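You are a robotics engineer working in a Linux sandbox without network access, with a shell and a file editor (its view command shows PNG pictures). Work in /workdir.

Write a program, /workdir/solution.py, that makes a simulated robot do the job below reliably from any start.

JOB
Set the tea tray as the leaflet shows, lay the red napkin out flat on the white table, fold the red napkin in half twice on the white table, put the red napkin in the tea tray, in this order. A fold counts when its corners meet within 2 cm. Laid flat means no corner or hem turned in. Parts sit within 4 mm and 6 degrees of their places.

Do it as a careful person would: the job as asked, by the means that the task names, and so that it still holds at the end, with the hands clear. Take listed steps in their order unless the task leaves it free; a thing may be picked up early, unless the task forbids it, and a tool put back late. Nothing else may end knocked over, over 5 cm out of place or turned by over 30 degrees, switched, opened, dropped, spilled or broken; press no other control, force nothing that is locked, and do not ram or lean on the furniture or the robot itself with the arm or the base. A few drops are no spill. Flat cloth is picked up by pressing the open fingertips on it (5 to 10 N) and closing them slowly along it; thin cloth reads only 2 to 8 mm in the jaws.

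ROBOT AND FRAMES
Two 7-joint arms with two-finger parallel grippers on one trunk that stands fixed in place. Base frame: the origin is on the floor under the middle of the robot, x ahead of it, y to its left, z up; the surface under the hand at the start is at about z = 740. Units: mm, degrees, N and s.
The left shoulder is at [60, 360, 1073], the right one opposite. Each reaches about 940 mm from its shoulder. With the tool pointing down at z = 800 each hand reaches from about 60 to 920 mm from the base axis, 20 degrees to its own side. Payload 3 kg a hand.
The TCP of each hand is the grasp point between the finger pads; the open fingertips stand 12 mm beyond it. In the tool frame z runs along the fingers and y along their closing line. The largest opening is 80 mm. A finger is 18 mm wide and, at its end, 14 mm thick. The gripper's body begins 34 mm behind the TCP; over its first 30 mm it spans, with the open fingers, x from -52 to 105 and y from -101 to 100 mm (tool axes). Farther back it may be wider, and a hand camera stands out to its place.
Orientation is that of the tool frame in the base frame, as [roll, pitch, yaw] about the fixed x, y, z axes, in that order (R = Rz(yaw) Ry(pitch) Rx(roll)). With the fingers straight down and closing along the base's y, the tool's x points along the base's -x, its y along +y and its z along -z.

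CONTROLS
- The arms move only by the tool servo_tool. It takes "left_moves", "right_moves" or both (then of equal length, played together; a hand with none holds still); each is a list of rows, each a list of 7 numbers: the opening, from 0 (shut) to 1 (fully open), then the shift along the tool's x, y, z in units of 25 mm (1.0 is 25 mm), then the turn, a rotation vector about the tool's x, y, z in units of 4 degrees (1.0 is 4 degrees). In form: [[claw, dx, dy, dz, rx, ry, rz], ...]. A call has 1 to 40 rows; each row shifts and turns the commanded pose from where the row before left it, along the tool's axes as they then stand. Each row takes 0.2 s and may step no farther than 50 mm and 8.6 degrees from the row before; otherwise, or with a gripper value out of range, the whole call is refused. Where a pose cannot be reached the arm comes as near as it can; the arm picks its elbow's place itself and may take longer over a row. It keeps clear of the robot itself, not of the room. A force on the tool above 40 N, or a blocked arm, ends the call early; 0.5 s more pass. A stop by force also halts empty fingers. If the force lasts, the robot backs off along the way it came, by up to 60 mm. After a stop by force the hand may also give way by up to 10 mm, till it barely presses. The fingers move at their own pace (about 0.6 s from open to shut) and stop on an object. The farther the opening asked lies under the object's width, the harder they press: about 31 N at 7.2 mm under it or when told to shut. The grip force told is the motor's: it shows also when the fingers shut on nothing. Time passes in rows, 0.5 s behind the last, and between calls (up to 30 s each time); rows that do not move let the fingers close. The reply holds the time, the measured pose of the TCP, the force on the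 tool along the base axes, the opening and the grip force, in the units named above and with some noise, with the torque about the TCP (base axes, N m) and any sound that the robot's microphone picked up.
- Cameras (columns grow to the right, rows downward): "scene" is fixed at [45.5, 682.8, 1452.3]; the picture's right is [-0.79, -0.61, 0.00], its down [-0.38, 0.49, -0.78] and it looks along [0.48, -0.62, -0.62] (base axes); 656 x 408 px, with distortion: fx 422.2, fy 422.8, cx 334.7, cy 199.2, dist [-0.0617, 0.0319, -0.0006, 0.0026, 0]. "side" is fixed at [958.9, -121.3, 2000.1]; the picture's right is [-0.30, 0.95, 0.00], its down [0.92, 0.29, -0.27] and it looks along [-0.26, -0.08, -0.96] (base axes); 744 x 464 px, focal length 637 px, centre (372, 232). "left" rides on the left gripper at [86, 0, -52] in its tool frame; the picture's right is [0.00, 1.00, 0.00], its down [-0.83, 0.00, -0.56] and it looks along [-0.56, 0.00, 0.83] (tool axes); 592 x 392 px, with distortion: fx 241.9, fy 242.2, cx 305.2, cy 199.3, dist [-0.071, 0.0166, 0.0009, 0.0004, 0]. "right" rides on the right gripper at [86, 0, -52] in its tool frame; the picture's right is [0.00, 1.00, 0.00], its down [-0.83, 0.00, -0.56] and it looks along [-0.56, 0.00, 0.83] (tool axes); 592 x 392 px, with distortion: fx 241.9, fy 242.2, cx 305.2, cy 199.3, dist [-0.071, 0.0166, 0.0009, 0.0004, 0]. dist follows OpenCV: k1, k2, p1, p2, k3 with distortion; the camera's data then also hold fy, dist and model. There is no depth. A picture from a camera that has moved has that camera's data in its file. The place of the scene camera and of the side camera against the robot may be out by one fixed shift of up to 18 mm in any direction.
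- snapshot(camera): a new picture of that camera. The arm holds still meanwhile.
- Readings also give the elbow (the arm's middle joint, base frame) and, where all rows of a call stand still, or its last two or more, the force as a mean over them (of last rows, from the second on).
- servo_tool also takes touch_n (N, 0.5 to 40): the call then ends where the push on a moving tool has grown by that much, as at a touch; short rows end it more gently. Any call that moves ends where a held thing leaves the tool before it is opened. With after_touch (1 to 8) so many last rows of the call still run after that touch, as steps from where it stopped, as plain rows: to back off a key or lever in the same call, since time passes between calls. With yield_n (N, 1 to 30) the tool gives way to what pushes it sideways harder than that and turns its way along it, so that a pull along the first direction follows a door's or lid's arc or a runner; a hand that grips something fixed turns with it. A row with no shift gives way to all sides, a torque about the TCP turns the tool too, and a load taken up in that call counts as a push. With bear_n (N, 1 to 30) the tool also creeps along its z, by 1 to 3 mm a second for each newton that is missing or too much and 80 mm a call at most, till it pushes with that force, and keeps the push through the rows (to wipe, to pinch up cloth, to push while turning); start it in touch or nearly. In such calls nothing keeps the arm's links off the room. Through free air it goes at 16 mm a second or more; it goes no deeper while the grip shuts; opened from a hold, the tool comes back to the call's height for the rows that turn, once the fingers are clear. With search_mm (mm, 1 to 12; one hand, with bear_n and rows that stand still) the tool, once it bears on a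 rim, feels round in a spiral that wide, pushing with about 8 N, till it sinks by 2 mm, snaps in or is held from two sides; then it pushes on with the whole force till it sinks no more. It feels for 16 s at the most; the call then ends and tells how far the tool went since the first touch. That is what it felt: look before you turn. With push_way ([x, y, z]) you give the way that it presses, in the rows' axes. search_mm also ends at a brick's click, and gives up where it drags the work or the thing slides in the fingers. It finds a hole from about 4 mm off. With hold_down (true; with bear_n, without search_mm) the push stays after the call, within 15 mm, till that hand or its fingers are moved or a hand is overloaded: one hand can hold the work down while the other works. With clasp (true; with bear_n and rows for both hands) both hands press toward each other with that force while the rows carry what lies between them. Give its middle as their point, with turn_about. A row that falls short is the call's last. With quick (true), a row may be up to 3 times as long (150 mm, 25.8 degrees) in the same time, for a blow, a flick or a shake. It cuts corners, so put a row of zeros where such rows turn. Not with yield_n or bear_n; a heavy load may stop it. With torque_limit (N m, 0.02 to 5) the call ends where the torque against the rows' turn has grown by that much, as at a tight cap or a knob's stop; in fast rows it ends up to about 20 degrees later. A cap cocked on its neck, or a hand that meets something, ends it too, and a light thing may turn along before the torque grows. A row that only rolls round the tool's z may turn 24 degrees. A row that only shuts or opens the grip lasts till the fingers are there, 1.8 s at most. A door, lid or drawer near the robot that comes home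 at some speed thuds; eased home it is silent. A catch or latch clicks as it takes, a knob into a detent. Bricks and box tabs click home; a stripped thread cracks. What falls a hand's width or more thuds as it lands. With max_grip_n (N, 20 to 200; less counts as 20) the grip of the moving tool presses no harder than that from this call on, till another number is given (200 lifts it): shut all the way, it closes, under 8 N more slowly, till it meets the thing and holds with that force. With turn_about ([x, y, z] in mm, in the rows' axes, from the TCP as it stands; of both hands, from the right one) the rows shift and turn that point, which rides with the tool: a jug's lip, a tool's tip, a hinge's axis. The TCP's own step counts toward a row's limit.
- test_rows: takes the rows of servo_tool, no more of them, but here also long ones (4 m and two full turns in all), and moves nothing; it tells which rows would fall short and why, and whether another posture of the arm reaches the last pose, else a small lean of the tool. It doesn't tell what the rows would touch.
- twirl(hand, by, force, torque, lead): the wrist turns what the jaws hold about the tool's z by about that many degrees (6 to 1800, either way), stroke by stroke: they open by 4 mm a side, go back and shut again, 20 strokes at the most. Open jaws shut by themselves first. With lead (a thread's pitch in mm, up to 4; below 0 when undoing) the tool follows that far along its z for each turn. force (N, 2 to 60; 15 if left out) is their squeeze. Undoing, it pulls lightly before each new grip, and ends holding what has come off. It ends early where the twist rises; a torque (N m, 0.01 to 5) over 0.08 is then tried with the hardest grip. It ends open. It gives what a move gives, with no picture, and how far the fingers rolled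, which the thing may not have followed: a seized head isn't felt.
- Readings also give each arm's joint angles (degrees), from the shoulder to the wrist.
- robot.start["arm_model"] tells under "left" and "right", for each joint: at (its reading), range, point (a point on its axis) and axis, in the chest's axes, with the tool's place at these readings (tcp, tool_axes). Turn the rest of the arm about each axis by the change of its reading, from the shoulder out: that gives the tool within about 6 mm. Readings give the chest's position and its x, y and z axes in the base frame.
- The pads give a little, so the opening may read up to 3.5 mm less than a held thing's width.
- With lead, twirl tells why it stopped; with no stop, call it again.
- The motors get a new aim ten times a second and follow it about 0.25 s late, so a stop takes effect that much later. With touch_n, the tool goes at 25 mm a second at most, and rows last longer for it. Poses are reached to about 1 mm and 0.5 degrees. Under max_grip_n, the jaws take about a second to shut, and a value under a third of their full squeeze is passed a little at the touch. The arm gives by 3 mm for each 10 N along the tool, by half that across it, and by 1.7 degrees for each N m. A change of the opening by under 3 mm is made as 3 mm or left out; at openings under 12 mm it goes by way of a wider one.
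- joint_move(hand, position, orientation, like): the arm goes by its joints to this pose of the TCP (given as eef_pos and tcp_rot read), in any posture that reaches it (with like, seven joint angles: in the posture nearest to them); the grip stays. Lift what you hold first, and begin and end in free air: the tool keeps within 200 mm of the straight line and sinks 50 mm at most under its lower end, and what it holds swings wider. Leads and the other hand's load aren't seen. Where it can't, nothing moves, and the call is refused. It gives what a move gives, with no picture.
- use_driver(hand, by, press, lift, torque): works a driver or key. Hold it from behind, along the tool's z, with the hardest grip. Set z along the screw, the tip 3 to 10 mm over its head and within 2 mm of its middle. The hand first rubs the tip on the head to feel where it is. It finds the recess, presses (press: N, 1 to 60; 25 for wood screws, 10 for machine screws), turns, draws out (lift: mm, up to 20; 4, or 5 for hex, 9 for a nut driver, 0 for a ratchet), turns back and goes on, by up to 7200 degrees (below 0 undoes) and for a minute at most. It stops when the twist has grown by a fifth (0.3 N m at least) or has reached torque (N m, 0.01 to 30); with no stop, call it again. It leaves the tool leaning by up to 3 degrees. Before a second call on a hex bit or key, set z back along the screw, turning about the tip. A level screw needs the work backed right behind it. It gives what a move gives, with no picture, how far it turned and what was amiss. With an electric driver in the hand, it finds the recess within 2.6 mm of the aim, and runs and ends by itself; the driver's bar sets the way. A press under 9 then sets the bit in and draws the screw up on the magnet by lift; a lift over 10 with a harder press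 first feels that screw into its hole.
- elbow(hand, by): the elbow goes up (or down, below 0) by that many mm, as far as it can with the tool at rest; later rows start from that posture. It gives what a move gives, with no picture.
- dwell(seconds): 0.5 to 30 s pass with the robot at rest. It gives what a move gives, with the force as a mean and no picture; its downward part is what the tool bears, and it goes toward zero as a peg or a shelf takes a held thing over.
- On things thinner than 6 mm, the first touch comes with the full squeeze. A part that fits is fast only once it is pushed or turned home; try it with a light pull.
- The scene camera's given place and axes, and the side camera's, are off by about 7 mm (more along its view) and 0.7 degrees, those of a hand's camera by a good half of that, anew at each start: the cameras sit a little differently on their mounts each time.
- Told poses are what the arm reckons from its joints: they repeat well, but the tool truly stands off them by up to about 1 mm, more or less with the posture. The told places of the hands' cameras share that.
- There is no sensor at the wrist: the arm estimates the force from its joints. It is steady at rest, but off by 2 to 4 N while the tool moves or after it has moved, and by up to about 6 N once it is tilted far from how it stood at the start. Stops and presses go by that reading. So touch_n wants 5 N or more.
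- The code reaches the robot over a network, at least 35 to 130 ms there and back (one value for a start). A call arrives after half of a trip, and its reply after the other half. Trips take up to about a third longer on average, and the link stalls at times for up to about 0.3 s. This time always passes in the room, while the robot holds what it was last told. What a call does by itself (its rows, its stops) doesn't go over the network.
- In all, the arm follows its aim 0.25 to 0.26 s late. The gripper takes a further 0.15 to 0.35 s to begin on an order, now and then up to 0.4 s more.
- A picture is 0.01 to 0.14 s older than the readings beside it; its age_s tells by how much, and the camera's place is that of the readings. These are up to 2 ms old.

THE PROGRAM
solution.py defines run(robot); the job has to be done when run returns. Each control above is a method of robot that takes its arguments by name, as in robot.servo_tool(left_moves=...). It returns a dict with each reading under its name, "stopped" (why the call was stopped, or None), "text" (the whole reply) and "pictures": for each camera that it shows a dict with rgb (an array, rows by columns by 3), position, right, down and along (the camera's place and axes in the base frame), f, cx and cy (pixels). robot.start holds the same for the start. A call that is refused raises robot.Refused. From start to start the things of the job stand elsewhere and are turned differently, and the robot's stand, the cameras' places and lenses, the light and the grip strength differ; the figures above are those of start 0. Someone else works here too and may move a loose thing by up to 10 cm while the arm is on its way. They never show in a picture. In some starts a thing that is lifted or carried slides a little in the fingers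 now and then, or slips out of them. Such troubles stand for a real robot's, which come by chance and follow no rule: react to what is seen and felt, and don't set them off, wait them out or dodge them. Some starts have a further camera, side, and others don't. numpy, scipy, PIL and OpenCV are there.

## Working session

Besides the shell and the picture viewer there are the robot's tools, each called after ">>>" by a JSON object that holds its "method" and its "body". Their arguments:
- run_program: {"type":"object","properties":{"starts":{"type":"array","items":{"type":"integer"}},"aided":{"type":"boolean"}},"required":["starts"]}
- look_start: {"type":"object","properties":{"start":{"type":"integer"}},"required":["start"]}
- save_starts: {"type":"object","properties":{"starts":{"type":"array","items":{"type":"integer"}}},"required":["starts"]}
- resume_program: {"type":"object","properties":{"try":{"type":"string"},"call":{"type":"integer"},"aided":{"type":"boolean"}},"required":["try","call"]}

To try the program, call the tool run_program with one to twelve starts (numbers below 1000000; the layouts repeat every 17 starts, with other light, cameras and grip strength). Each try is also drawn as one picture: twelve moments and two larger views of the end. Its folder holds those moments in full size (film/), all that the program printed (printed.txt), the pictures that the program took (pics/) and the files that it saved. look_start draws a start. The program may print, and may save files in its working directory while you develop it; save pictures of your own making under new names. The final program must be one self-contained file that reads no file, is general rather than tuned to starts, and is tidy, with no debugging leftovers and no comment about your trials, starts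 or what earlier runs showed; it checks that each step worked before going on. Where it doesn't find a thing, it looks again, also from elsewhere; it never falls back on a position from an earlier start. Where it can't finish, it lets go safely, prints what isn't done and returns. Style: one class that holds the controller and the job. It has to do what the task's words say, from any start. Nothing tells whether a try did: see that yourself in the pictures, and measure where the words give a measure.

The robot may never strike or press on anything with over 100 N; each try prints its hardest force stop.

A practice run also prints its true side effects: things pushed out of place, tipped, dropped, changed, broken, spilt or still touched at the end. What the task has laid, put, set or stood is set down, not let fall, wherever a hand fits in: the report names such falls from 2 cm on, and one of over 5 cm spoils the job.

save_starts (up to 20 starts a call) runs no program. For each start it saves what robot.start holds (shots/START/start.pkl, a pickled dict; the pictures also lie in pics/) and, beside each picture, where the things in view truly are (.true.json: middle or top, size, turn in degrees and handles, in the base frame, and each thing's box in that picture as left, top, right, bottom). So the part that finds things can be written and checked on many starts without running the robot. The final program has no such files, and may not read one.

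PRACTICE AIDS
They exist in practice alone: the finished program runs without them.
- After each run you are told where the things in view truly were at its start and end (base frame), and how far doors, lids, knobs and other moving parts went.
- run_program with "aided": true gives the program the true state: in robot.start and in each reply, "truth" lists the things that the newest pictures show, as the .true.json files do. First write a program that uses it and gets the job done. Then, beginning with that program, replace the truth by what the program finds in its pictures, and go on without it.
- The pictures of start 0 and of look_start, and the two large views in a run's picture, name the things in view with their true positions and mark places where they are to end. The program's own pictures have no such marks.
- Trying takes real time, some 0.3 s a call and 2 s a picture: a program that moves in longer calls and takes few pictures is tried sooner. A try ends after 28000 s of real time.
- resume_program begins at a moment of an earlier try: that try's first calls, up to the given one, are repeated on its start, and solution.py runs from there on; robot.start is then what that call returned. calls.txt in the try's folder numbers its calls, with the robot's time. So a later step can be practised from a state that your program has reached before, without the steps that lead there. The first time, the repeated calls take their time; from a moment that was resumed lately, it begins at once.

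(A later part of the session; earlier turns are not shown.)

>>> {"method": "run_program", "body": {"starts": [36,38,39,40,42,44,46,49], "aided": true}}

```text
start 36: the program ran to its end; ended at 349 s after 168 calls; force stops 0; side effects: none; picture: runs/061_start36/film.png
truly, at the start (base frame, mm): tea glass middle [459.0, -109.0, 784.0], turned 72.0 degrees; tea infuser middle [479.0, -539.0, 776.0], turned -97.0 degrees; sugar pot middle [464.0, -427.0, 768.0], turned -91.0 degrees; sugar pot lid middle [456.0, -192.0, 756.0], turned 86.0 degrees; milk jug middle [457.0, -340.0, 774.0], turned -67.0 degrees; red napkin middle [684.0, 133.0, 744.0], its own corners [[712.0, 90.0, 741.0], [844.0, 268.0, 741.0], [643.0, 113.0, 741.0], [520.0, 7.0, 741.0]], 71% lying open; white table top [725.0, -217.0, 740.0], turned 90.0 degrees; tea tray top [675.0, -262.0, 747.0], turned -90.0 degrees; tea tray middle [675.0, -310.0, 750.0], turned -90.0 degrees
truly, at the end (base frame, mm): tea glass middle [762.0, -440.0, 791.0], turned 73.0 degrees; tea infuser middle [479.0, -539.0, 776.0], turned -97.0 degrees; sugar pot middle [464.0, -427.0, 768.0], turned -91.0 degrees; sugar pot lid middle [456.0, -192.0, 756.0], turned 86.0 degrees; milk jug middle [457.0, -340.0, 774.0], turned -67.0 degrees; red napkin middle [611.0, 101.0, 743.0], its own corners [[776.0, -35.0, 741.0], [733.0, 273.0, 741.0], [424.0, 206.0, 741.0], [560.0, -74.0, 741.0]], 89% lying open; white table top [725.0, -217.0, 740.0], turned 90.0 degrees; tea tray top [675.0, -262.0, 747.0], turned -90.0 degrees; pizza box lid flap middle [608.0, 440.0, 741.0], turned to 0.0 degrees (shut 90.0, open 0.0); tea tray middle [675.0, -310.0, 750.0], turned -90.0 degrees
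truly, parts that move: pizza box right back ear turns from 90 (shut) to 0 (open) degrees: 0 at the start, 0 to 0 on the way, 0 at the end; pizza box right lid wing turns from 90 (shut) to 0 (open) degrees: 0 at the start, 0 to 0 on the way, 0 at the end; pizza box right side turns from 90 (shut) to 0 (open) degrees: 0 at the start, 0 to 0 on the way, 0 at the end; pizza box back wall turns from 90 (shut) to 0 (open) degrees: -0 at the start, -0 to -0 on the way, -0 at the end; pizza box lid turns from 90 (shut) to 0 (open) degrees: 0 at the start, 0 to 0 on the way, 0 at the end; pizza box lid flap turns from 90 (shut) to 0 (open) degrees: 0 at the start, 0 to 0 on the way, 0 at the end; pizza box left lid wing turns from 90 (shut) to 0 (open) degrees: 0 at the start, 0 to 0 on the way, 0 at the end

start 38: the program ran to its end; ended at 453 s after 201 calls; force stops 0; side effects: none; picture: runs/061_start38/film.png
truly, at the start (base frame, mm): tea glass middle [372.0, -89.0, 784.0], turned 69.0 degrees; tea infuser middle [379.0, -534.0, 776.0], turned -179.0 degrees; sugar pot middle [490.0, -608.0, 768.0], turned -135.0 degrees; sugar pot lid middle [388.0, -200.0, 756.0], turned 163.0 degrees; milk jug middle [329.0, -315.0, 774.0], turned 27.0 degrees; red napkin middle [588.0, 85.0, 744.0], its own corners [[623.0, 48.0, 741.0], [724.0, 243.0, 741.0], [551.0, 58.0, 741.0], [447.0, -65.0, 741.0]], 70% lying open; white table top [625.0, -217.0, 740.0], turned 90.0 degrees; tea tray top [575.0, -262.0, 747.0], turned -90.0 degrees; tea tray middle [575.0, -310.0, 750.0], turned -90.0 degrees; leaflet middle [846.0, -321.0, 873.0], turned -89.0 degrees
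truly, at the end (base frame, mm): tea glass middle [663.0, -440.0, 791.0], turned 69.0 degrees; tea infuser middle [379.0, -534.0, 776.0], turned -179.0 degrees; sugar pot middle [490.0, -608.0, 768.0], turned -135.0 degrees; sugar pot lid middle [388.0, -200.0, 756.0], turned 163.0 degrees; milk jug middle [329.0, -315.0, 774.0], turned 27.0 degrees; red napkin middle [490.0, 107.0, 744.0], its own corners [[653.0, 2.0, 741.0], [558.0, 301.0, 741.0], [304.0, 128.0, 741.0], [515.0, -64.0, 741.0]], 76% lying open; white table top [625.0, -217.0, 740.0], turned 90.0 degrees; tea tray top [575.0, -262.0, 747.0], turned -90.0 degrees; pizza box lid flap middle [508.0, 440.0, 741.0], turned to 0.0 degrees (shut 90.0, open 0.0); tea tray middle [575.0, -310.0, 750.0], turned -90.0 degrees
truly, parts that move: pizza box right lid wing turns from 90 (shut) to 0 (open) degrees: 0 at the start, 0 to 0 on the way, 0 at the end; pizza box back wall turns from 90 (shut) to 0 (open) degrees: -0 at the start, -0 to -0 on the way, -0 at the end; pizza box lid turns from 90 (shut) to 0 (open) degrees: 0 at the start, 0 to 0 on the way, 0 at the end; pizza box lid flap turns from 90 (shut) to 0 (open) degrees: 0 at the start, 0 to 0 on the way, 0 at the end; pizza box left lid wing turns from 90 (shut) to 0 (open) degrees: 0 at the start, 0 to 0 on the way, 0 at the end

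start 39: the program ran to its end; ended at 344 s after 172 calls; force stops 0; side effects: none; picture: runs/061_start39/film.png
truly, at the start (base frame, mm): tea glass middle [466.0, -47.0, 784.0], turned -137.0 degrees; tea infuser middle [492.0, -502.0, 776.0], turned -153.0 degrees; sugar pot middle [471.0, -365.0, 768.0], turned -169.0 degrees; sugar pot lid middle [452.0, -154.0, 756.0], turned -41.0 degrees; milk jug middle [461.0, -252.0, 774.0], turned 153.0 degrees; red napkin middle [624.0, 192.0, 744.0], its own corners [[663.0, 162.0, 741.0], [733.0, 370.0, 741.0], [591.0, 160.0, 741.0], [507.0, 21.0, 741.0]], 71% lying open; white table top [725.0, -167.0, 740.0], turned 90.0 degrees; tea tray top [675.0, -212.0, 747.0], turned -90.0 degrees; tea tray middle [675.0, -260.0, 750.0], turned -90.0 degrees
truly, at the end (base frame, mm): tea glass middle [762.0, -390.0, 791.0], turned -136.0 degrees; tea infuser middle [492.0, -502.0, 776.0], turned -153.0 degrees; sugar pot middle [471.0, -365.0, 768.0], turned -169.0 degrees; sugar pot lid middle [452.0, -154.0, 756.0], turned -41.0 degrees; milk jug middle [461.0, -252.0, 774.0], turned 153.0 degrees; red napkin middle [601.0, 150.0, 741.0], its own corners [[782.0, 29.0, 741.0], [718.0, 334.0, 741.0], [411.0, 257.0, 741.0], [529.0, -35.0, 741.0]], 94% lying open; white table top [725.0, -167.0, 740.0], turned 90.0 degrees; tea tray top [675.0, -212.0, 747.0], turned -90.0 degrees; pizza box lid flap middle [608.0, 490.0, 741.0], turned to 0.0 degrees (shut 90.0, open 0.0); tea tray middle [675.0, -260.0, 750.0], turned -90.0 degrees
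truly, parts that move: pizza box right lid wing turns from 90 (shut) to 0 (open) degrees: 0 at the start, 0 to 0 on the way, 0 at the end; pizza box lid turns from 90 (shut) to 0 (open) degrees: 0 at the start, 0 to 0 on the way, 0 at the end; pizza box lid flap turns from 90 (shut) to 0 (open) degrees: 0 at the start, 0 to 0 on the way, 0 at the end; pizza box left lid wing turns from 90 (shut) to 0 (open) degrees: 0 at the start, 0 to 0 on the way, 0 at the end; pizza box back wall turns from 90 (shut) to 0 (open) degrees: -0 at the start, -0 to -0 on the way, -0 at the end

start 40: the program ran to its end; ended at 338 s after 168 calls; force stops 0; side effects: none; picture: runs/061_start40/film.png
truly, at the start (base frame, mm): tea glass middle [416.0, 10.0, 784.0], turned 124.0 degrees; tea infuser middle [437.0, -465.0, 776.0], turned 53.0 degrees; sugar pot middle [417.0, -356.0, 768.0], turned 29.0 degrees; sugar pot lid middle [424.0, -104.0, 756.0], turned 105.0 degrees; milk jug middle [437.0, -193.0, 774.0], turned 101.0 degrees; red napkin middle [546.0, 214.0, 744.0], its own corners [[584.0, 180.0, 741.0], [671.0, 381.0, 741.0], [512.0, 185.0, 741.0], [416.0, 53.0, 741.0]], 70% lying open; white table top [675.0, -117.0, 740.0], turned 90.0 degrees; tea tray top [625.0, -162.0, 747.0], turned -90.0 degrees; tea tray middle [625.0, -210.0, 750.0], turned -90.0 degrees; leaflet middle [891.0, -250.0, 873.0], turned -87.0 degrees
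truly, at the end (base frame, mm): tea glass middle [711.0, -339.0, 791.0], turned 124.0 degrees; tea infuser middle [437.0, -465.0, 776.0], turned 53.0 degrees; sugar pot middle [417.0, -356.0, 768.0], turned 29.0 degrees; sugar pot lid middle [424.0, -104.0, 756.0], turned 105.0 degrees; milk jug middle [437.0, -193.0, 774.0], turned 101.0 degrees; red napkin middle [555.0, 212.0, 744.0], its own corners [[716.0, 87.0, 742.0], [654.0, 389.0, 741.0], [378.0, 265.0, 741.0], [458.0, 77.0, 741.0]], 75% lying open; white table top [675.0, -117.0, 740.0], turned 90.0 degrees; tea tray top [625.0, -162.0, 747.0], turned -90.0 degrees; pizza box lid flap middle [558.0, 540.0, 741.0], turned to 0.0 degrees (shut 90.0, open 0.0); tea tray middle [625.0, -210.0, 750.0], turned -90.0 degrees
truly, parts that move: pizza box right lid wing turns from 90 (shut) to 0 (open) degrees: 0 at the start, 0 to 0 on the way, 0 at the end; pizza box lid turns from 90 (shut) to 0 (open) degrees: 0 at the start, 0 to 0 on the way, 0 at the end; pizza box lid flap turns from 90 (shut) to 0 (open) degrees: 0 at the start, 0 to 0 on the way, 0 at the end; pizza box back wall turns from 90 (shut) to 0 (open) degrees: -0 at the start, -0 to -0 on the way, -0 at the end; pizza box left lid wing turns from 90 (shut) to 0 (open) degrees: 0 at the start, 0 to 0 on the way, 0 at the end

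start 42: the program ran to its end; ended at 368 s after 175 calls; force stops 0; side effects: none; picture: runs/061_start42/film.png
truly, at the start (base frame, mm): tea glass middle [434.0, -35.0, 784.0], turned 114.0 degrees; tea infuser middle [467.0, -451.0, 776.0], turned 146.0 degrees; sugar pot middle [435.0, -319.0, 768.0], turned 94.0 degrees; sugar pot lid middle [401.0, -123.0, 756.0], turned 78.0 degrees; milk jug middle [443.0, -208.0, 774.0], turned -90.0 degrees; red napkin middle [637.0, 171.0, 744.0], its own corners [[671.0, 133.0, 741.0], [777.0, 326.0, 741.0], [600.0, 146.0, 741.0], [492.0, 25.0, 741.0]], 70% lying open; white table top [675.0, -117.0, 740.0], turned 90.0 degrees; tea tray top [625.0, -162.0, 747.0], turned -90.0 degrees; tea tray middle [625.0, -210.0, 750.0], turned -90.0 degrees; leaflet middle [892.0, -188.0, 873.0], turned -89.0 degrees
truly, at the end (base frame, mm): tea glass middle [710.0, -339.0, 791.0], turned 114.0 degrees; tea infuser middle [467.0, -451.0, 776.0], turned 146.0 degrees; sugar pot middle [435.0, -319.0, 768.0], turned 94.0 degrees; sugar pot lid middle [401.0, -123.0, 756.0], turned 78.0 degrees; milk jug middle [443.0, -208.0, 774.0], turned -90.0 degrees; red napkin middle [556.0, 207.0, 743.0], its own corners [[731.0, 89.0, 741.0], [654.0, 394.0, 741.0], [366.0, 295.0, 741.0], [521.0, 23.0, 741.0]], 88% lying open; white table top [675.0, -117.0, 740.0], turned 90.0 degrees; tea tray top [625.0, -162.0, 747.0], turned -90.0 degrees; pizza box lid flap middle [558.0, 540.0, 741.0], turned to 0.0 degrees (shut 90.0, open 0.0); tea tray middle [625.0, -210.0, 750.0], turned -90.0 degrees
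truly, parts that move: pizza box right lid wing turns from 90 (shut) to 0 (open) degrees: 0 at the start, 0 to 0 on the way, 0 at the end; pizza box right back ear turns from 90 (shut) to 0 (open) degrees: 0 at the start, 0 to 0 on the way, 0 at the end; pizza box lid turns from 90 (shut) to 0 (open) degrees: 0 at the start, 0 to 0 on the way, 0 at the end; pizza box lid flap turns from 90 (shut) to 0 (open) degrees: 0 at the start, 0 to 0 on the way, 0 at the end; pizza box back wall turns from 90 (shut) to 0 (open) degrees: -0 at the start, -0 to -0 on the way, -0 at the end; pizza box right side turns from 90 (shut) to 0 (open) degrees: 0 at the start, 0 to 0 on the way, 0 at the end; pizza box left lid wing turns from 90 (shut) to 0 (open) degrees: 0 at the start, 0 to 0 on the way, 0 at the end; pizza box left back ear turns from 90 (shut) to 0 (open) degrees: 0 at the start, 0 to 0 on the way, 0 at the end

start 44: the program ran to its end; ended at 340 s after 168 calls; force stops 0; side effects: none; picture: runs/061_start44/film.png
truly, at the start (base frame, mm): tea glass middle [419.0, 82.0, 784.0], turned -104.0 degrees; tea infuser middle [539.0, -453.0, 776.0], turned 56.0 degrees; sugar pot middle [481.0, -341.0, 768.0], turned 2.0 degrees; sugar pot lid middle [477.0, -37.0, 756.0], turned 53.0 degrees; milk jug middle [488.0, -256.0, 774.0], turned -174.0 degrees; red napkin middle [611.0, 226.0, 744.0], its own corners [[643.0, 189.0, 741.0], [757.0, 375.0, 741.0], [572.0, 202.0, 741.0], [460.0, 85.0, 741.0]], 72% lying open; white table top [725.0, -117.0, 740.0], turned 90.0 degrees; tea tray top [675.0, -162.0, 747.0], turned -90.0 degrees; tea tray middle [675.0, -210.0, 750.0], turned -90.0 degrees
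truly, at the end (base frame, mm): tea glass middle [761.0, -339.0, 791.0], turned -104.0 degrees; tea infuser middle [539.0, -453.0, 776.0], turned 56.0 degrees; sugar pot middle [481.0, -341.0, 768.0], turned 2.0 degrees; sugar pot lid middle [477.0, -37.0, 756.0], turned 53.0 degrees; milk jug middle [488.0, -256.0, 774.0], turned -174.0 degrees; red napkin middle [601.0, 195.0, 742.0], its own corners [[798.0, 155.0, 741.0], [665.0, 390.0, 741.0], [396.0, 231.0, 741.0], [598.0, -9.0, 741.0]], 86% lying open; white table top [725.0, -117.0, 740.0], turned 90.0 degrees; tea tray top [675.0, -162.0, 747.0], turned -90.0 degrees; pizza box lid flap middle [608.0, 540.0, 741.0], turned to 0.0 degrees (shut 90.0, open 0.0); tea tray middle [675.0, -210.0, 750.0], turned -90.0 degrees
truly, parts that move: pizza box right lid wing turns from 90 (shut) to 0 (open) degrees: 0 at the start, 0 to 0 on the way, 0 at the end; pizza box lid turns from 90 (shut) to 0 (open) degrees: 0 at the start, 0 to 0 on the way, 0 at the end; pizza box lid flap turns from 90 (shut) to 0 (open) degrees: 0 at the start, 0 to 0 on the way, 0 at the end; pizza box back wall turns from 90 (shut) to 0 (open) degrees: -0 at the start, -0 to -0 on the way, -0 at the end; pizza box left lid wing turns from 90 (shut) to 0 (open) degrees: 0 at the start, 0 to 0 on the way, 0 at the end; pizza box left back ear turns from 90 (shut) to 0 (open) degrees: 0 at the start, 0 to 0 on the way, 0 at the end

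start 46: the program ran to its end; ended at 344 s after 164 calls; force stops 0; side effects: none; picture: runs/061_start46/film.png
truly, at the start (base frame, mm): tea glass middle [501.0, -24.0, 784.0], turned 87.0 degrees; tea infuser middle [470.0, -502.0, 776.0], turned -30.0 degrees; sugar pot middle [420.0, -335.0, 768.0], turned 45.0 degrees; sugar pot lid middle [414.0, -101.0, 756.0], turned 109.0 degrees; milk jug middle [423.0, -228.0, 774.0], turned 96.0 degrees; red napkin middle [651.0, 157.0, 744.0], its own corners [[678.0, 115.0, 741.0], [816.0, 285.0, 741.0], [609.0, 139.0, 741.0], [481.0, 39.0, 741.0]], 70% lying open; white table top [675.0, -167.0, 740.0], turned 90.0 degrees; tea tray top [625.0, -212.0, 747.0], turned -90.0 degrees; tea tray middle [625.0, -260.0, 750.0], turned -90.0 degrees; leaflet middle [874.0, -157.0, 873.0], turned -90.0 degrees
truly, at the end (base frame, mm): tea glass middle [711.0, -389.0, 791.0], turned 87.0 degrees; tea infuser middle [470.0, -502.0, 776.0], turned -30.0 degrees; sugar pot middle [420.0, -335.0, 768.0], turned 45.0 degrees; sugar pot lid middle [414.0, -101.0, 756.0], turned 109.0 degrees; milk jug middle [423.0, -228.0, 774.0], turned 96.0 degrees; red napkin middle [557.0, 152.0, 741.0], its own corners [[729.0, 14.0, 741.0], [687.0, 323.0, 741.0], [384.0, 286.0, 741.0], [456.0, -23.0, 741.0]], 95% lying open; white table top [675.0, -167.0, 740.0], turned 90.0 degrees; tea tray top [625.0, -212.0, 747.0], turned -90.0 degrees; pizza box lid flap middle [558.0, 490.0, 741.0], turned to 0.0 degrees (shut 90.0, open 0.0); tea tray middle [625.0, -260.0, 750.0], turned -90.0 degrees; leaflet middle [874.0, -157.0, 873.0], turned -90.0 degrees
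truly, parts that move: pizza box right lid wing turns from 90 (shut) to 0 (open) degrees: 0 at the start, 0 to 0 on the way, 0 at the end; pizza box lid turns from 90 (shut) to 0 (open) degrees: 0 at the start, 0 to 0 on the way, 0 at the end; pizza box lid flap turns from 90 (shut) to 0 (open) degrees: 0 at the start, 0 to 0 on the way, 0 at the end; pizza box left lid wing turns from 90 (shut) to 0 (open) degrees: 0 at the start, 0 to 0 on the way, 0 at the end; pizza box left back ear turns from 90 (shut) to 0 (open) degrees: 0 at the start, 0 to 0 on the way, 0 at the end; pizza box back wall turns from 90 (shut) to 0 (open) degrees: -0 at the start, -0 to -0 on the way, -0 at the end

start 49: the program ran to its end; ended at 371 s after 176 calls; force stops 0; side effects: none; picture: runs/061_start49/film.png
truly, at the start (base frame, mm): tea glass middle [387.0, 93.0, 784.0], turned 110.0 degrees; tea infuser middle [482.0, -530.0, 776.0], turned -104.0 degrees; sugar pot middle [420.0, -278.0, 768.0], turned 53.0 degrees; sugar pot lid middle [415.0, -66.0, 756.0], turned 69.0 degrees; milk jug middle [424.0, -181.0, 774.0], turned 98.0 degrees; red napkin middle [605.0, 247.0, 744.0], its own corners [[632.0, 204.0, 741.0], [772.0, 373.0, 741.0], [563.0, 229.0, 741.0], [435.0, 131.0, 741.0]], 71% lying open; white table top [675.0, -117.0, 740.0], turned 90.0 degrees; tea tray top [625.0, -162.0, 747.0], turned -90.0 degrees; tea tray middle [625.0, -210.0, 750.0], turned -90.0 degrees; leaflet middle [895.0, -180.0, 873.0], turned -88.0 degrees
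truly, at the end (base frame, mm): tea glass middle [711.0, -338.0, 791.0], turned 110.0 degrees; tea infuser middle [482.0, -530.0, 776.0], turned -104.0 degrees; sugar pot middle [420.0, -278.0, 768.0], turned 53.0 degrees; sugar pot lid middle [415.0, -66.0, 756.0], turned 69.0 degrees; milk jug middle [424.0, -181.0, 774.0], turned 98.0 degrees; red napkin middle [563.0, 201.0, 742.0], its own corners [[728.0, 63.0, 741.0], [695.0, 374.0, 741.0], [385.0, 323.0, 741.0], [479.0, 23.0, 741.0]], 93% lying open; white table top [675.0, -117.0, 740.0], turned 90.0 degrees; tea tray top [625.0, -162.0, 747.0], turned -90.0 degrees; pizza box lid flap middle [558.0, 540.0, 741.0], turned to 0.0 degrees (shut 90.0, open 0.0); tea tray middle [625.0, -210.0, 750.0], turned -90.0 degrees
truly, parts that move: pizza box right lid wing turns from 90 (shut) to 0 (open) degrees: 0 at the start, 0 to 0 on the way, 0 at the end; pizza box lid turns from 90 (shut) to 0 (open) degrees: 0 at the start, 0 to 0 on the way, 0 at the end; pizza box lid flap turns from 90 (shut) to 0 (open) degrees: 0 at the start, 0 to 0 on the way, 0 at the end; pizza box back wall turns from 90 (shut) to 0 (open) degrees: -0 at the start, -0 to -0 on the way, -0 at the end; pizza box left lid wing turns from 90 (shut) to 0 (open) degrees: 0 at the start, 0 to 0 on the way, 0 at the end; pizza box left back ear turns from 90 (shut) to 0 (open) degrees: 0 at the start, 0 to 0 on the way, 0 at the end
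```

```bash
cd /workdir; grep -hE "^T [0-9]" runs/061_*/log.txt | sort -k2,2n -k3,3n -k4,4n | cut -c3- | sed 's/sides//' | paste - - ; grep -cE "^T relay" runs/061_*/log.txt | cut -d: -f2 | tr '\n' ' '; grep FAILED runs/061_*/log.txt
```

```text
36 5 0 L -1 265 1.8 R -6 262 1.4  310 308	36 20 -4 L -12 266 1.9 R -21 254 1.7  308 307
36 20 0 L -3 264 1.9 R -19 257 1.6  315 305	36 27 -4 L 13 244 1.8 R -16 262 1.8  309 310
36 27 0 L -3 265 2.1 R 0 261 2.1  310 309	36 27 0 L -4 268 1.9 R -3 257 1.9  317 300
44 5 -4 L -11 267 2.2 R 10 266 1.4  310 308	44 5 -4 L -12 270 2.3 R -14 262 1.9  313 306
44 5 -4 L 4 280 1.6 R -20 263 1.9  314 303	44 5 0 L -2 267 2.1 R -5 263 1.9  310 306
44 5 4 L 4 269 2.2 R 2 261 1.9  315 306	44 5 4 L 5 268 2.2 R 2 262 1.8  311 302
44 20 0 L -5 266 2.2 R -3 257 2.2  314 309	
3 3 3 3 3 3 3 3 runs/061_start36/log.txt:S FAILED x
runs/061_start38/log.txt:S FAILED x
runs/061_start39/log.txt:S FAILED x
runs/061_start40/log.txt:S FAILED x
runs/061_start42/log.txt:S FAILED x
runs/061_start44/log.txt:S FAILED x
runs/061_start46/log.txt:S FAILED x
runs/061_start49/log.txt:S FAILED x
```

```bash
cd /workdir; ls; ls src dev; wc -l src/*; cat mk.sh; cat src/a_head.py src/b_core.py
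```

```text
dev
mk.sh
pics
runs
shots
solution.py
src
start0
v
dev:
after.py
all.py
base.py
c.py
calib.py
cam.py
cnt
col.py
e1.py
e10.py
e11.py
e12.py
e13.py
e14.py
e15.py
e16.py
e17.py
e18.py
e19.py
e2.py
e20.py
e21.py
e22.py
e23.py
e24.py
e25.py
e26.py
e27.py
e28.py
e29.py
e3.py
e30.py
e31.py
e32.py
e33.py
e4.py
e5.py
e6.py
e7.py
e8.py
e9.py
f2.py
flip.py
g.sh
hook.py
mont.py
nap_dev.py
off.py
pk.py
prof.py
ring.py
st.py
stretch.py
t1.py
t2.py
t3.py
t4.py
t5.py
tr.py
vw.py

src:
a_head.py
b_core.py
c_tray.py
d_parts.py
d_set.py
e_flat.py
f_fold.py
g_job.py
   74 src/a_head.py
  172 src/b_core.py
  146 src/c_tray.py
   94 src/d_parts.py
  161 src/d_set.py
  103 src/e_flat.py
  136 src/f_fold.py
   15 src/g_job.py
  901 total
#!/bin/bash
cd /workdir; rm -f dev/cnt/*; cat src/[a-g]_*.py dev/hook.py dev/nap_dev.py dev/$1.py > solution.py
"""Sets the tea tray, lays the napkin flat, folds it twice and puts it in the tray."""
import cv2
import numpy as np
from scipy.ndimage import gaussian_filter1d, map_coordinates
from scipy.optimize import least_squares
from scipy.spatial.transform import Rotation

HANDS = ("left", "right")
SHOULDER = {"left": np.array([60.0, 360.0]), "right": np.array([60.0, -360.0])}
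SHOULDER_HEIGHT = 1073.0
ELBOW_UP = [0.0, 0.0, 0.0, 120.0, 0.0, 60.0, 0.0]
TABLE = 740.0
TOUCH = TABLE + 12.5            # height of the TCP when the fingertips touch the table
TABLE_BOX = (200, 1000, -800, 600)
FINGER_ROW = 255                # the fingers show below this row of a hand camera's picture
TRAY_HALF = np.array([133.8, 183.6])
TRAY_RIM = TABLE + 20
TRAY_FLOOR = TABLE + 7
NAPKIN = 310.0
OVERHANG = 19.0                 # how far the napkin is slid past the table's edge to be taken
RING_ROW = -129.0               # place of the three rings along the tray
CARRY = TABLE + 38              # height of a carried part's foot
# The gripper's body and its open fingers: low and high corners of boxes in the tool frame.
HAND_BOXES = np.array([[(-52, -101, -200), (105, 100, -34)], [(-11, -62, -34), (11, 62, 12)]], float)

# profile: (radius, height) from the foot up. tint: the mix of red, green and blue that marks the part.
# grip: height of the TCP over the foot. width: what the jaws hold. tilt: of the hand that holds it.
# ring: its place across the tray. seat: height of its foot there. entry: height to bring it in at.
PARTS = {
    "tea glass": dict(profile=[(25, 0), (28.7, 88)], tint=(-1, 1, 0),
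                      grip=68, width=56.5, tilt=0, ring=86.5, seat=7, entry=38),
    "tea infuser": dict(profile=[(20, 0), (23, 60), (28, 60.1), (28, 72)], tint=(-0.5, 0, 0),
                        grip=72, width=56.3, tilt=0, ring=86.5, seat=35, entry=112),
    "sugar pot": dict(profile=[(26, 0), (28.5, 8), (28.5, 55)], tint=(-1, 0, 1),
                      grip=44, width=57, tilt=-8, ring=0, seat=7, entry=38),
    "sugar pot lid": dict(profile=[(23.5, 0), (23.5, 6), (29, 6.1), (29, 9), (7, 15), (8.3, 31.5)],
                          tint=(-1, 0, 1), grip=26, width=16.2, tilt=0, ring=0, seat=56, entry=78),
    "milk jug": dict(profile=[(25, 0), (28.5, 22), (21.5, 53), (25.3, 69)], tint=(0, 1, -1),
                     grip=54, width=46.7, tilt=0, ring=-86.5, seat=7, entry=38),
}


def turn(axis, degrees):
    """Rotation matrix about a base axis (by name) or about a vector."""
    vector = np.eye(3)["xyz".index(axis)] if isinstance(axis, str) else unit(axis)
    return Rotation.from_rotvec(vector * np.radians(degrees)).as_matrix()


def tool(yaw=0.0, tilt=0.0):
    """Fingers down; at yaw 0 they close along y. A positive tilt raises the camera."""
    return turn("z", yaw) @ np.diag([-1.0, 1.0, -1.0]) @ turn("y", tilt)


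def at(xy, z):
    return np.array([xy[0], xy[1], z], float)


def unit(vector):
    return np.asarray(vector, float) / (np.linalg.norm(vector, axis=-1, keepdims=True) + 1e-12)


def heading(vector):
    return np.degrees(np.arctan2(vector[1], vector[0]))


def axes(degrees):
    """The x and y axes, as rows, of a frame turned in the table's plane."""
    return turn("z", degrees)[:2, :2].T


def wrap(degrees, period, middle=0.0):
    return (degrees - middle + period / 2) % period - period / 2 + middle


class TeaJob:
    """The controller (motion and cameras) and the job that is built on it."""

    def __init__(self, robot):
        self.robot = robot
        self.state = robot.start
        self.claw = {hand: 1.0 for hand in HANDS}
        self.mount = {hand: np.zeros(6) for hand in HANDS}
        self.white = {}
        self.tray = None
        self.near_edge = self.left_edge = self.wall = None
        self.feet = {}
        self.done = []
        self.held = None

    # ---------------------------------------------------------------- motion

    def position(self, hand):
        return np.array(self.state[hand + "_eef_pos"], float)

    def orientation(self, hand):
        return Rotation.from_euler("xyz", self.state[hand + "_tcp_rot"], degrees=True).as_matrix()

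    def opening(self, hand):
        return self.state[hand + "_opening"]

    def legs(self, hand, way):
        """Pairs of (position, orientation, claw) along a way; None keeps a value."""
        before = (self.position(hand), self.orientation(hand), self.claw[hand])
        for point in way:
            after = tuple(old if new is None else new for old, new in zip(before, point))
            yield before, after
            before = after

    def rows(self, hand, way, counts):
        rows = []
        for ((p0, r0, c0), (p1, r1, c1)), count in zip(self.legs(hand, way), counts):
            spin = Rotation.from_matrix(r0.T @ r1).as_rotvec() / count
            for i in range(count):
                frame = r0 @ Rotation.from_rotvec(spin * i).as_matrix()
                rows.append([float(np.clip(c0 + (c1 - c0) * (i + 1) / count, 0, 1)),
                             *(frame.T @ (p1 - p0) / count / 25).tolist(),
                             *(np.degrees(spin) / 4).tolist()])
        return rows

    def move(self, ways, step=40.0, least=1, rest=2, **options):
        """Lead the hands along their ways together; True if no call was stopped."""
        counts = np.max([[max(np.linalg.norm(b[0] - a[0]) / step,
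                              np.degrees(Rotation.from_matrix(a[1].T @ b[1]).magnitude()) / 8)
                          for a, b in self.legs(hand, way)] for hand, way in ways.items()], axis=0)
        counts = np.maximum(np.ceil(counts), least).astype(int)
        rows = {hand: self.rows(hand, way, counts) for hand, way in ways.items()}
        for own in rows.values():
            own += [[own[-1][0]] + [0.0] * 6] * rest
        for first in range(0, counts.sum() + rest, 40):
            part = {hand: own[first:first + 40] for hand, own in rows.items()}
            self.state = self.robot.servo_tool(
                **{hand + "_moves": own for hand, own in part.items()}, **options)
            self.claw.update({hand: own[-1][0] for hand, own in part.items()})
            if self.state["stopped"]:
                return False
        return True

    def go(self, hand, *way, **options):
        return self.move({hand: way}, **options)

    def reached(self, hand, position, orientation):
        off = Rotation.from_matrix(self.orientation(hand).T @ orientation).magnitude()
        return np.linalg.norm(self.position(hand) - position) < 6 and np.degrees(off) < 4

    def strain(self, hand, position, orientation):
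        """By how much a pose puts the wrist too near its shoulder or too far from it."""
        wrist = (position - at(SHOULDER[hand], SHOULDER_HEIGHT)) @ orientation - [0, 0, 207]
        span = np.hypot(np.linalg.norm(wrist[:2]) - 88, wrist[2])
        return max(0.0, 215 - span, span - 695)

    def swing(self, hand, position, orientation):
        """Go by the joints to a high pose, with the elbow up."""
        try:
            self.state = self.robot.joint_move(
                hand=hand, position=position.tolist(), like=ELBOW_UP,
                orientation=Rotation.from_matrix(orientation).as_euler("xyz", degrees=True).tolist())
        except self.robot.Refused:
            pass

    def fly(self, hand, position, orientation, claw=None, clear=TABLE + 90, step=45.0):
        """Go up to a clear height, across and down; True if the hand got there."""
        for attempt in range(2):
            here = self.position(hand)
            top = max(clear, min(here[2], position[2]))
            way = [(at(here, top), None, None)] if here[2] < top - 5 else []
            way.append((at(position, max(top, position[2])), orientation, claw))
            if position[2] < top:
                way.append((position, None, None))
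            if not self.go(hand, *way, step=step) or self.reached(hand, position, orientation):
                break
            if attempt == 0:
                self.go(hand, (at(self.position(hand), TABLE + 230), None, None))
                self.swing(hand, at(position, max(position[2], TABLE + 230)), orientation)
        return self.reached(hand, position, orientation)

    def park(self, hand):
        """Lift a hand and take it aside, with its elbow up."""
        place = np.array([400.0, SHOULDER[hand][1] * (1.8 if hand == "left" else 1.25), TABLE + 330])
        if self.reached(hand, place, tool()):
            return
        self.go(hand, (at(self.position(hand), max(self.position(hand)[2], TABLE + 230)), None, None),
                (None, None, 1.0), rest=0)
        self.swing(hand, place, tool())
        if not self.reached(hand, place, tool()):
            self.fly(hand, place, tool())

    # --------------------------------------------------------------- cameras

    def look(self, hand):
        return self.view(hand, self.robot.snapshot(camera=hand)["pictures"][hand])

    def view(self, hand, picture):
        """A picture of a hand's camera, scaled so that the table is white, with its geometry."""
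        u, _, vt = np.linalg.svd(np.array([picture[k] for k in ("right", "down", "along")], float))
        view = {"hand": hand, "place": np.array(picture["position"], float), "axes": u @ vt,
                "focal": np.array([picture["f"], picture.get("fy", picture["f"])]),
                "centre": np.array([picture["cx"], picture["cy"]]),
                "dist": np.array(picture.get("dist", [0.0] * 5), float),
                "opening": self.opening(hand), "rgb": np.asarray(picture["rgb"], np.float32)}
        if hand not in self.white:
            pixels = self.plan(view, view["rgb"], TABLE_BOX, TABLE, 8.0)
            pixels = pixels[np.isfinite(pixels[..., 0])]
            level = pixels.min(axis=1)
            self.white[hand] = np.median(pixels[level >= np.percentile(level, 85)], axis=0)
        view["rgb"] = view["rgb"] / self.white[hand]
        logs = np.log(cv2.GaussianBlur(view["rgb"], (0, 0), 0.8) + 0.02)
        view["warm"] = logs[..., 0] - logs[..., 1]
        view["yellow"] = logs[..., 1] - logs[..., 2]
        return view

    def camera(self, view, mount=None):
        """Place and axes of a view's camera with the correction of its mount."""
        mount = self.mount[view["hand"]] if mount is None else mount
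        return (view["place"] + mount[:3] @ view["axes"],
                Rotation.from_rotvec(np.radians(mount[3:])).as_matrix() @ view["axes"])

    def project(self, view, points, mount=None):
        place, frame = self.camera(view, mount)
        local = (points - place) @ frame.T
        depth = np.maximum(local[..., 2], 1e-3)
        x, y = local[..., 0] / depth, local[..., 1] / depth
        k1, k2, p1, p2 = view["dist"][:4]
        r2 = np.minimum(x * x + y * y, 4.0)
        gain = 1 + k1 * r2 + k2 * r2 * r2
        bent = np.stack([x * gain + 2 * p1 * x * y + p2 * (r2 + 2 * x * x),
                         y * gain + 2 * p2 * x * y + p1 * (r2 + 2 * y * y)], axis=-1)
        return bent * view["focal"] + view["centre"]

    def in_sight(self, view, uv):
        """Which pixels lie in the picture and are not hidden by the hand's own fingers."""
        aside = np.abs(uv[..., 0] - view["centre"][0])
        fingers = (uv[..., 1] > FINGER_ROW) & (aside > view["opening"] - 10)
        return np.all((uv > 4) & (uv < np.array(view["rgb"].shape[1::-1]) - 5), axis=-1) & ~fingers

    def sample(self, view, image, points):
        """An image's values at a grid of points in space; NaN where they are out of sight."""
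        uv = self.project(view, points).astype(np.float32)
        values = cv2.remap(np.asarray(image, np.float32), uv, None, cv2.INTER_LINEAR)
        values[~self.in_sight(view, uv)] = np.nan
        return values

    def plan(self, view, image, box, z, grain):
        """An image laid out on the plane at height z: rows along x, columns along y."""
        x, y = np.meshgrid(np.arange(box[0], box[1], grain), np.arange(box[2], box[3], grain),
                           indexing="ij")
        return self.sample(view, image, np.stack([x, y, np.full_like(x, z)], axis=-1))
```

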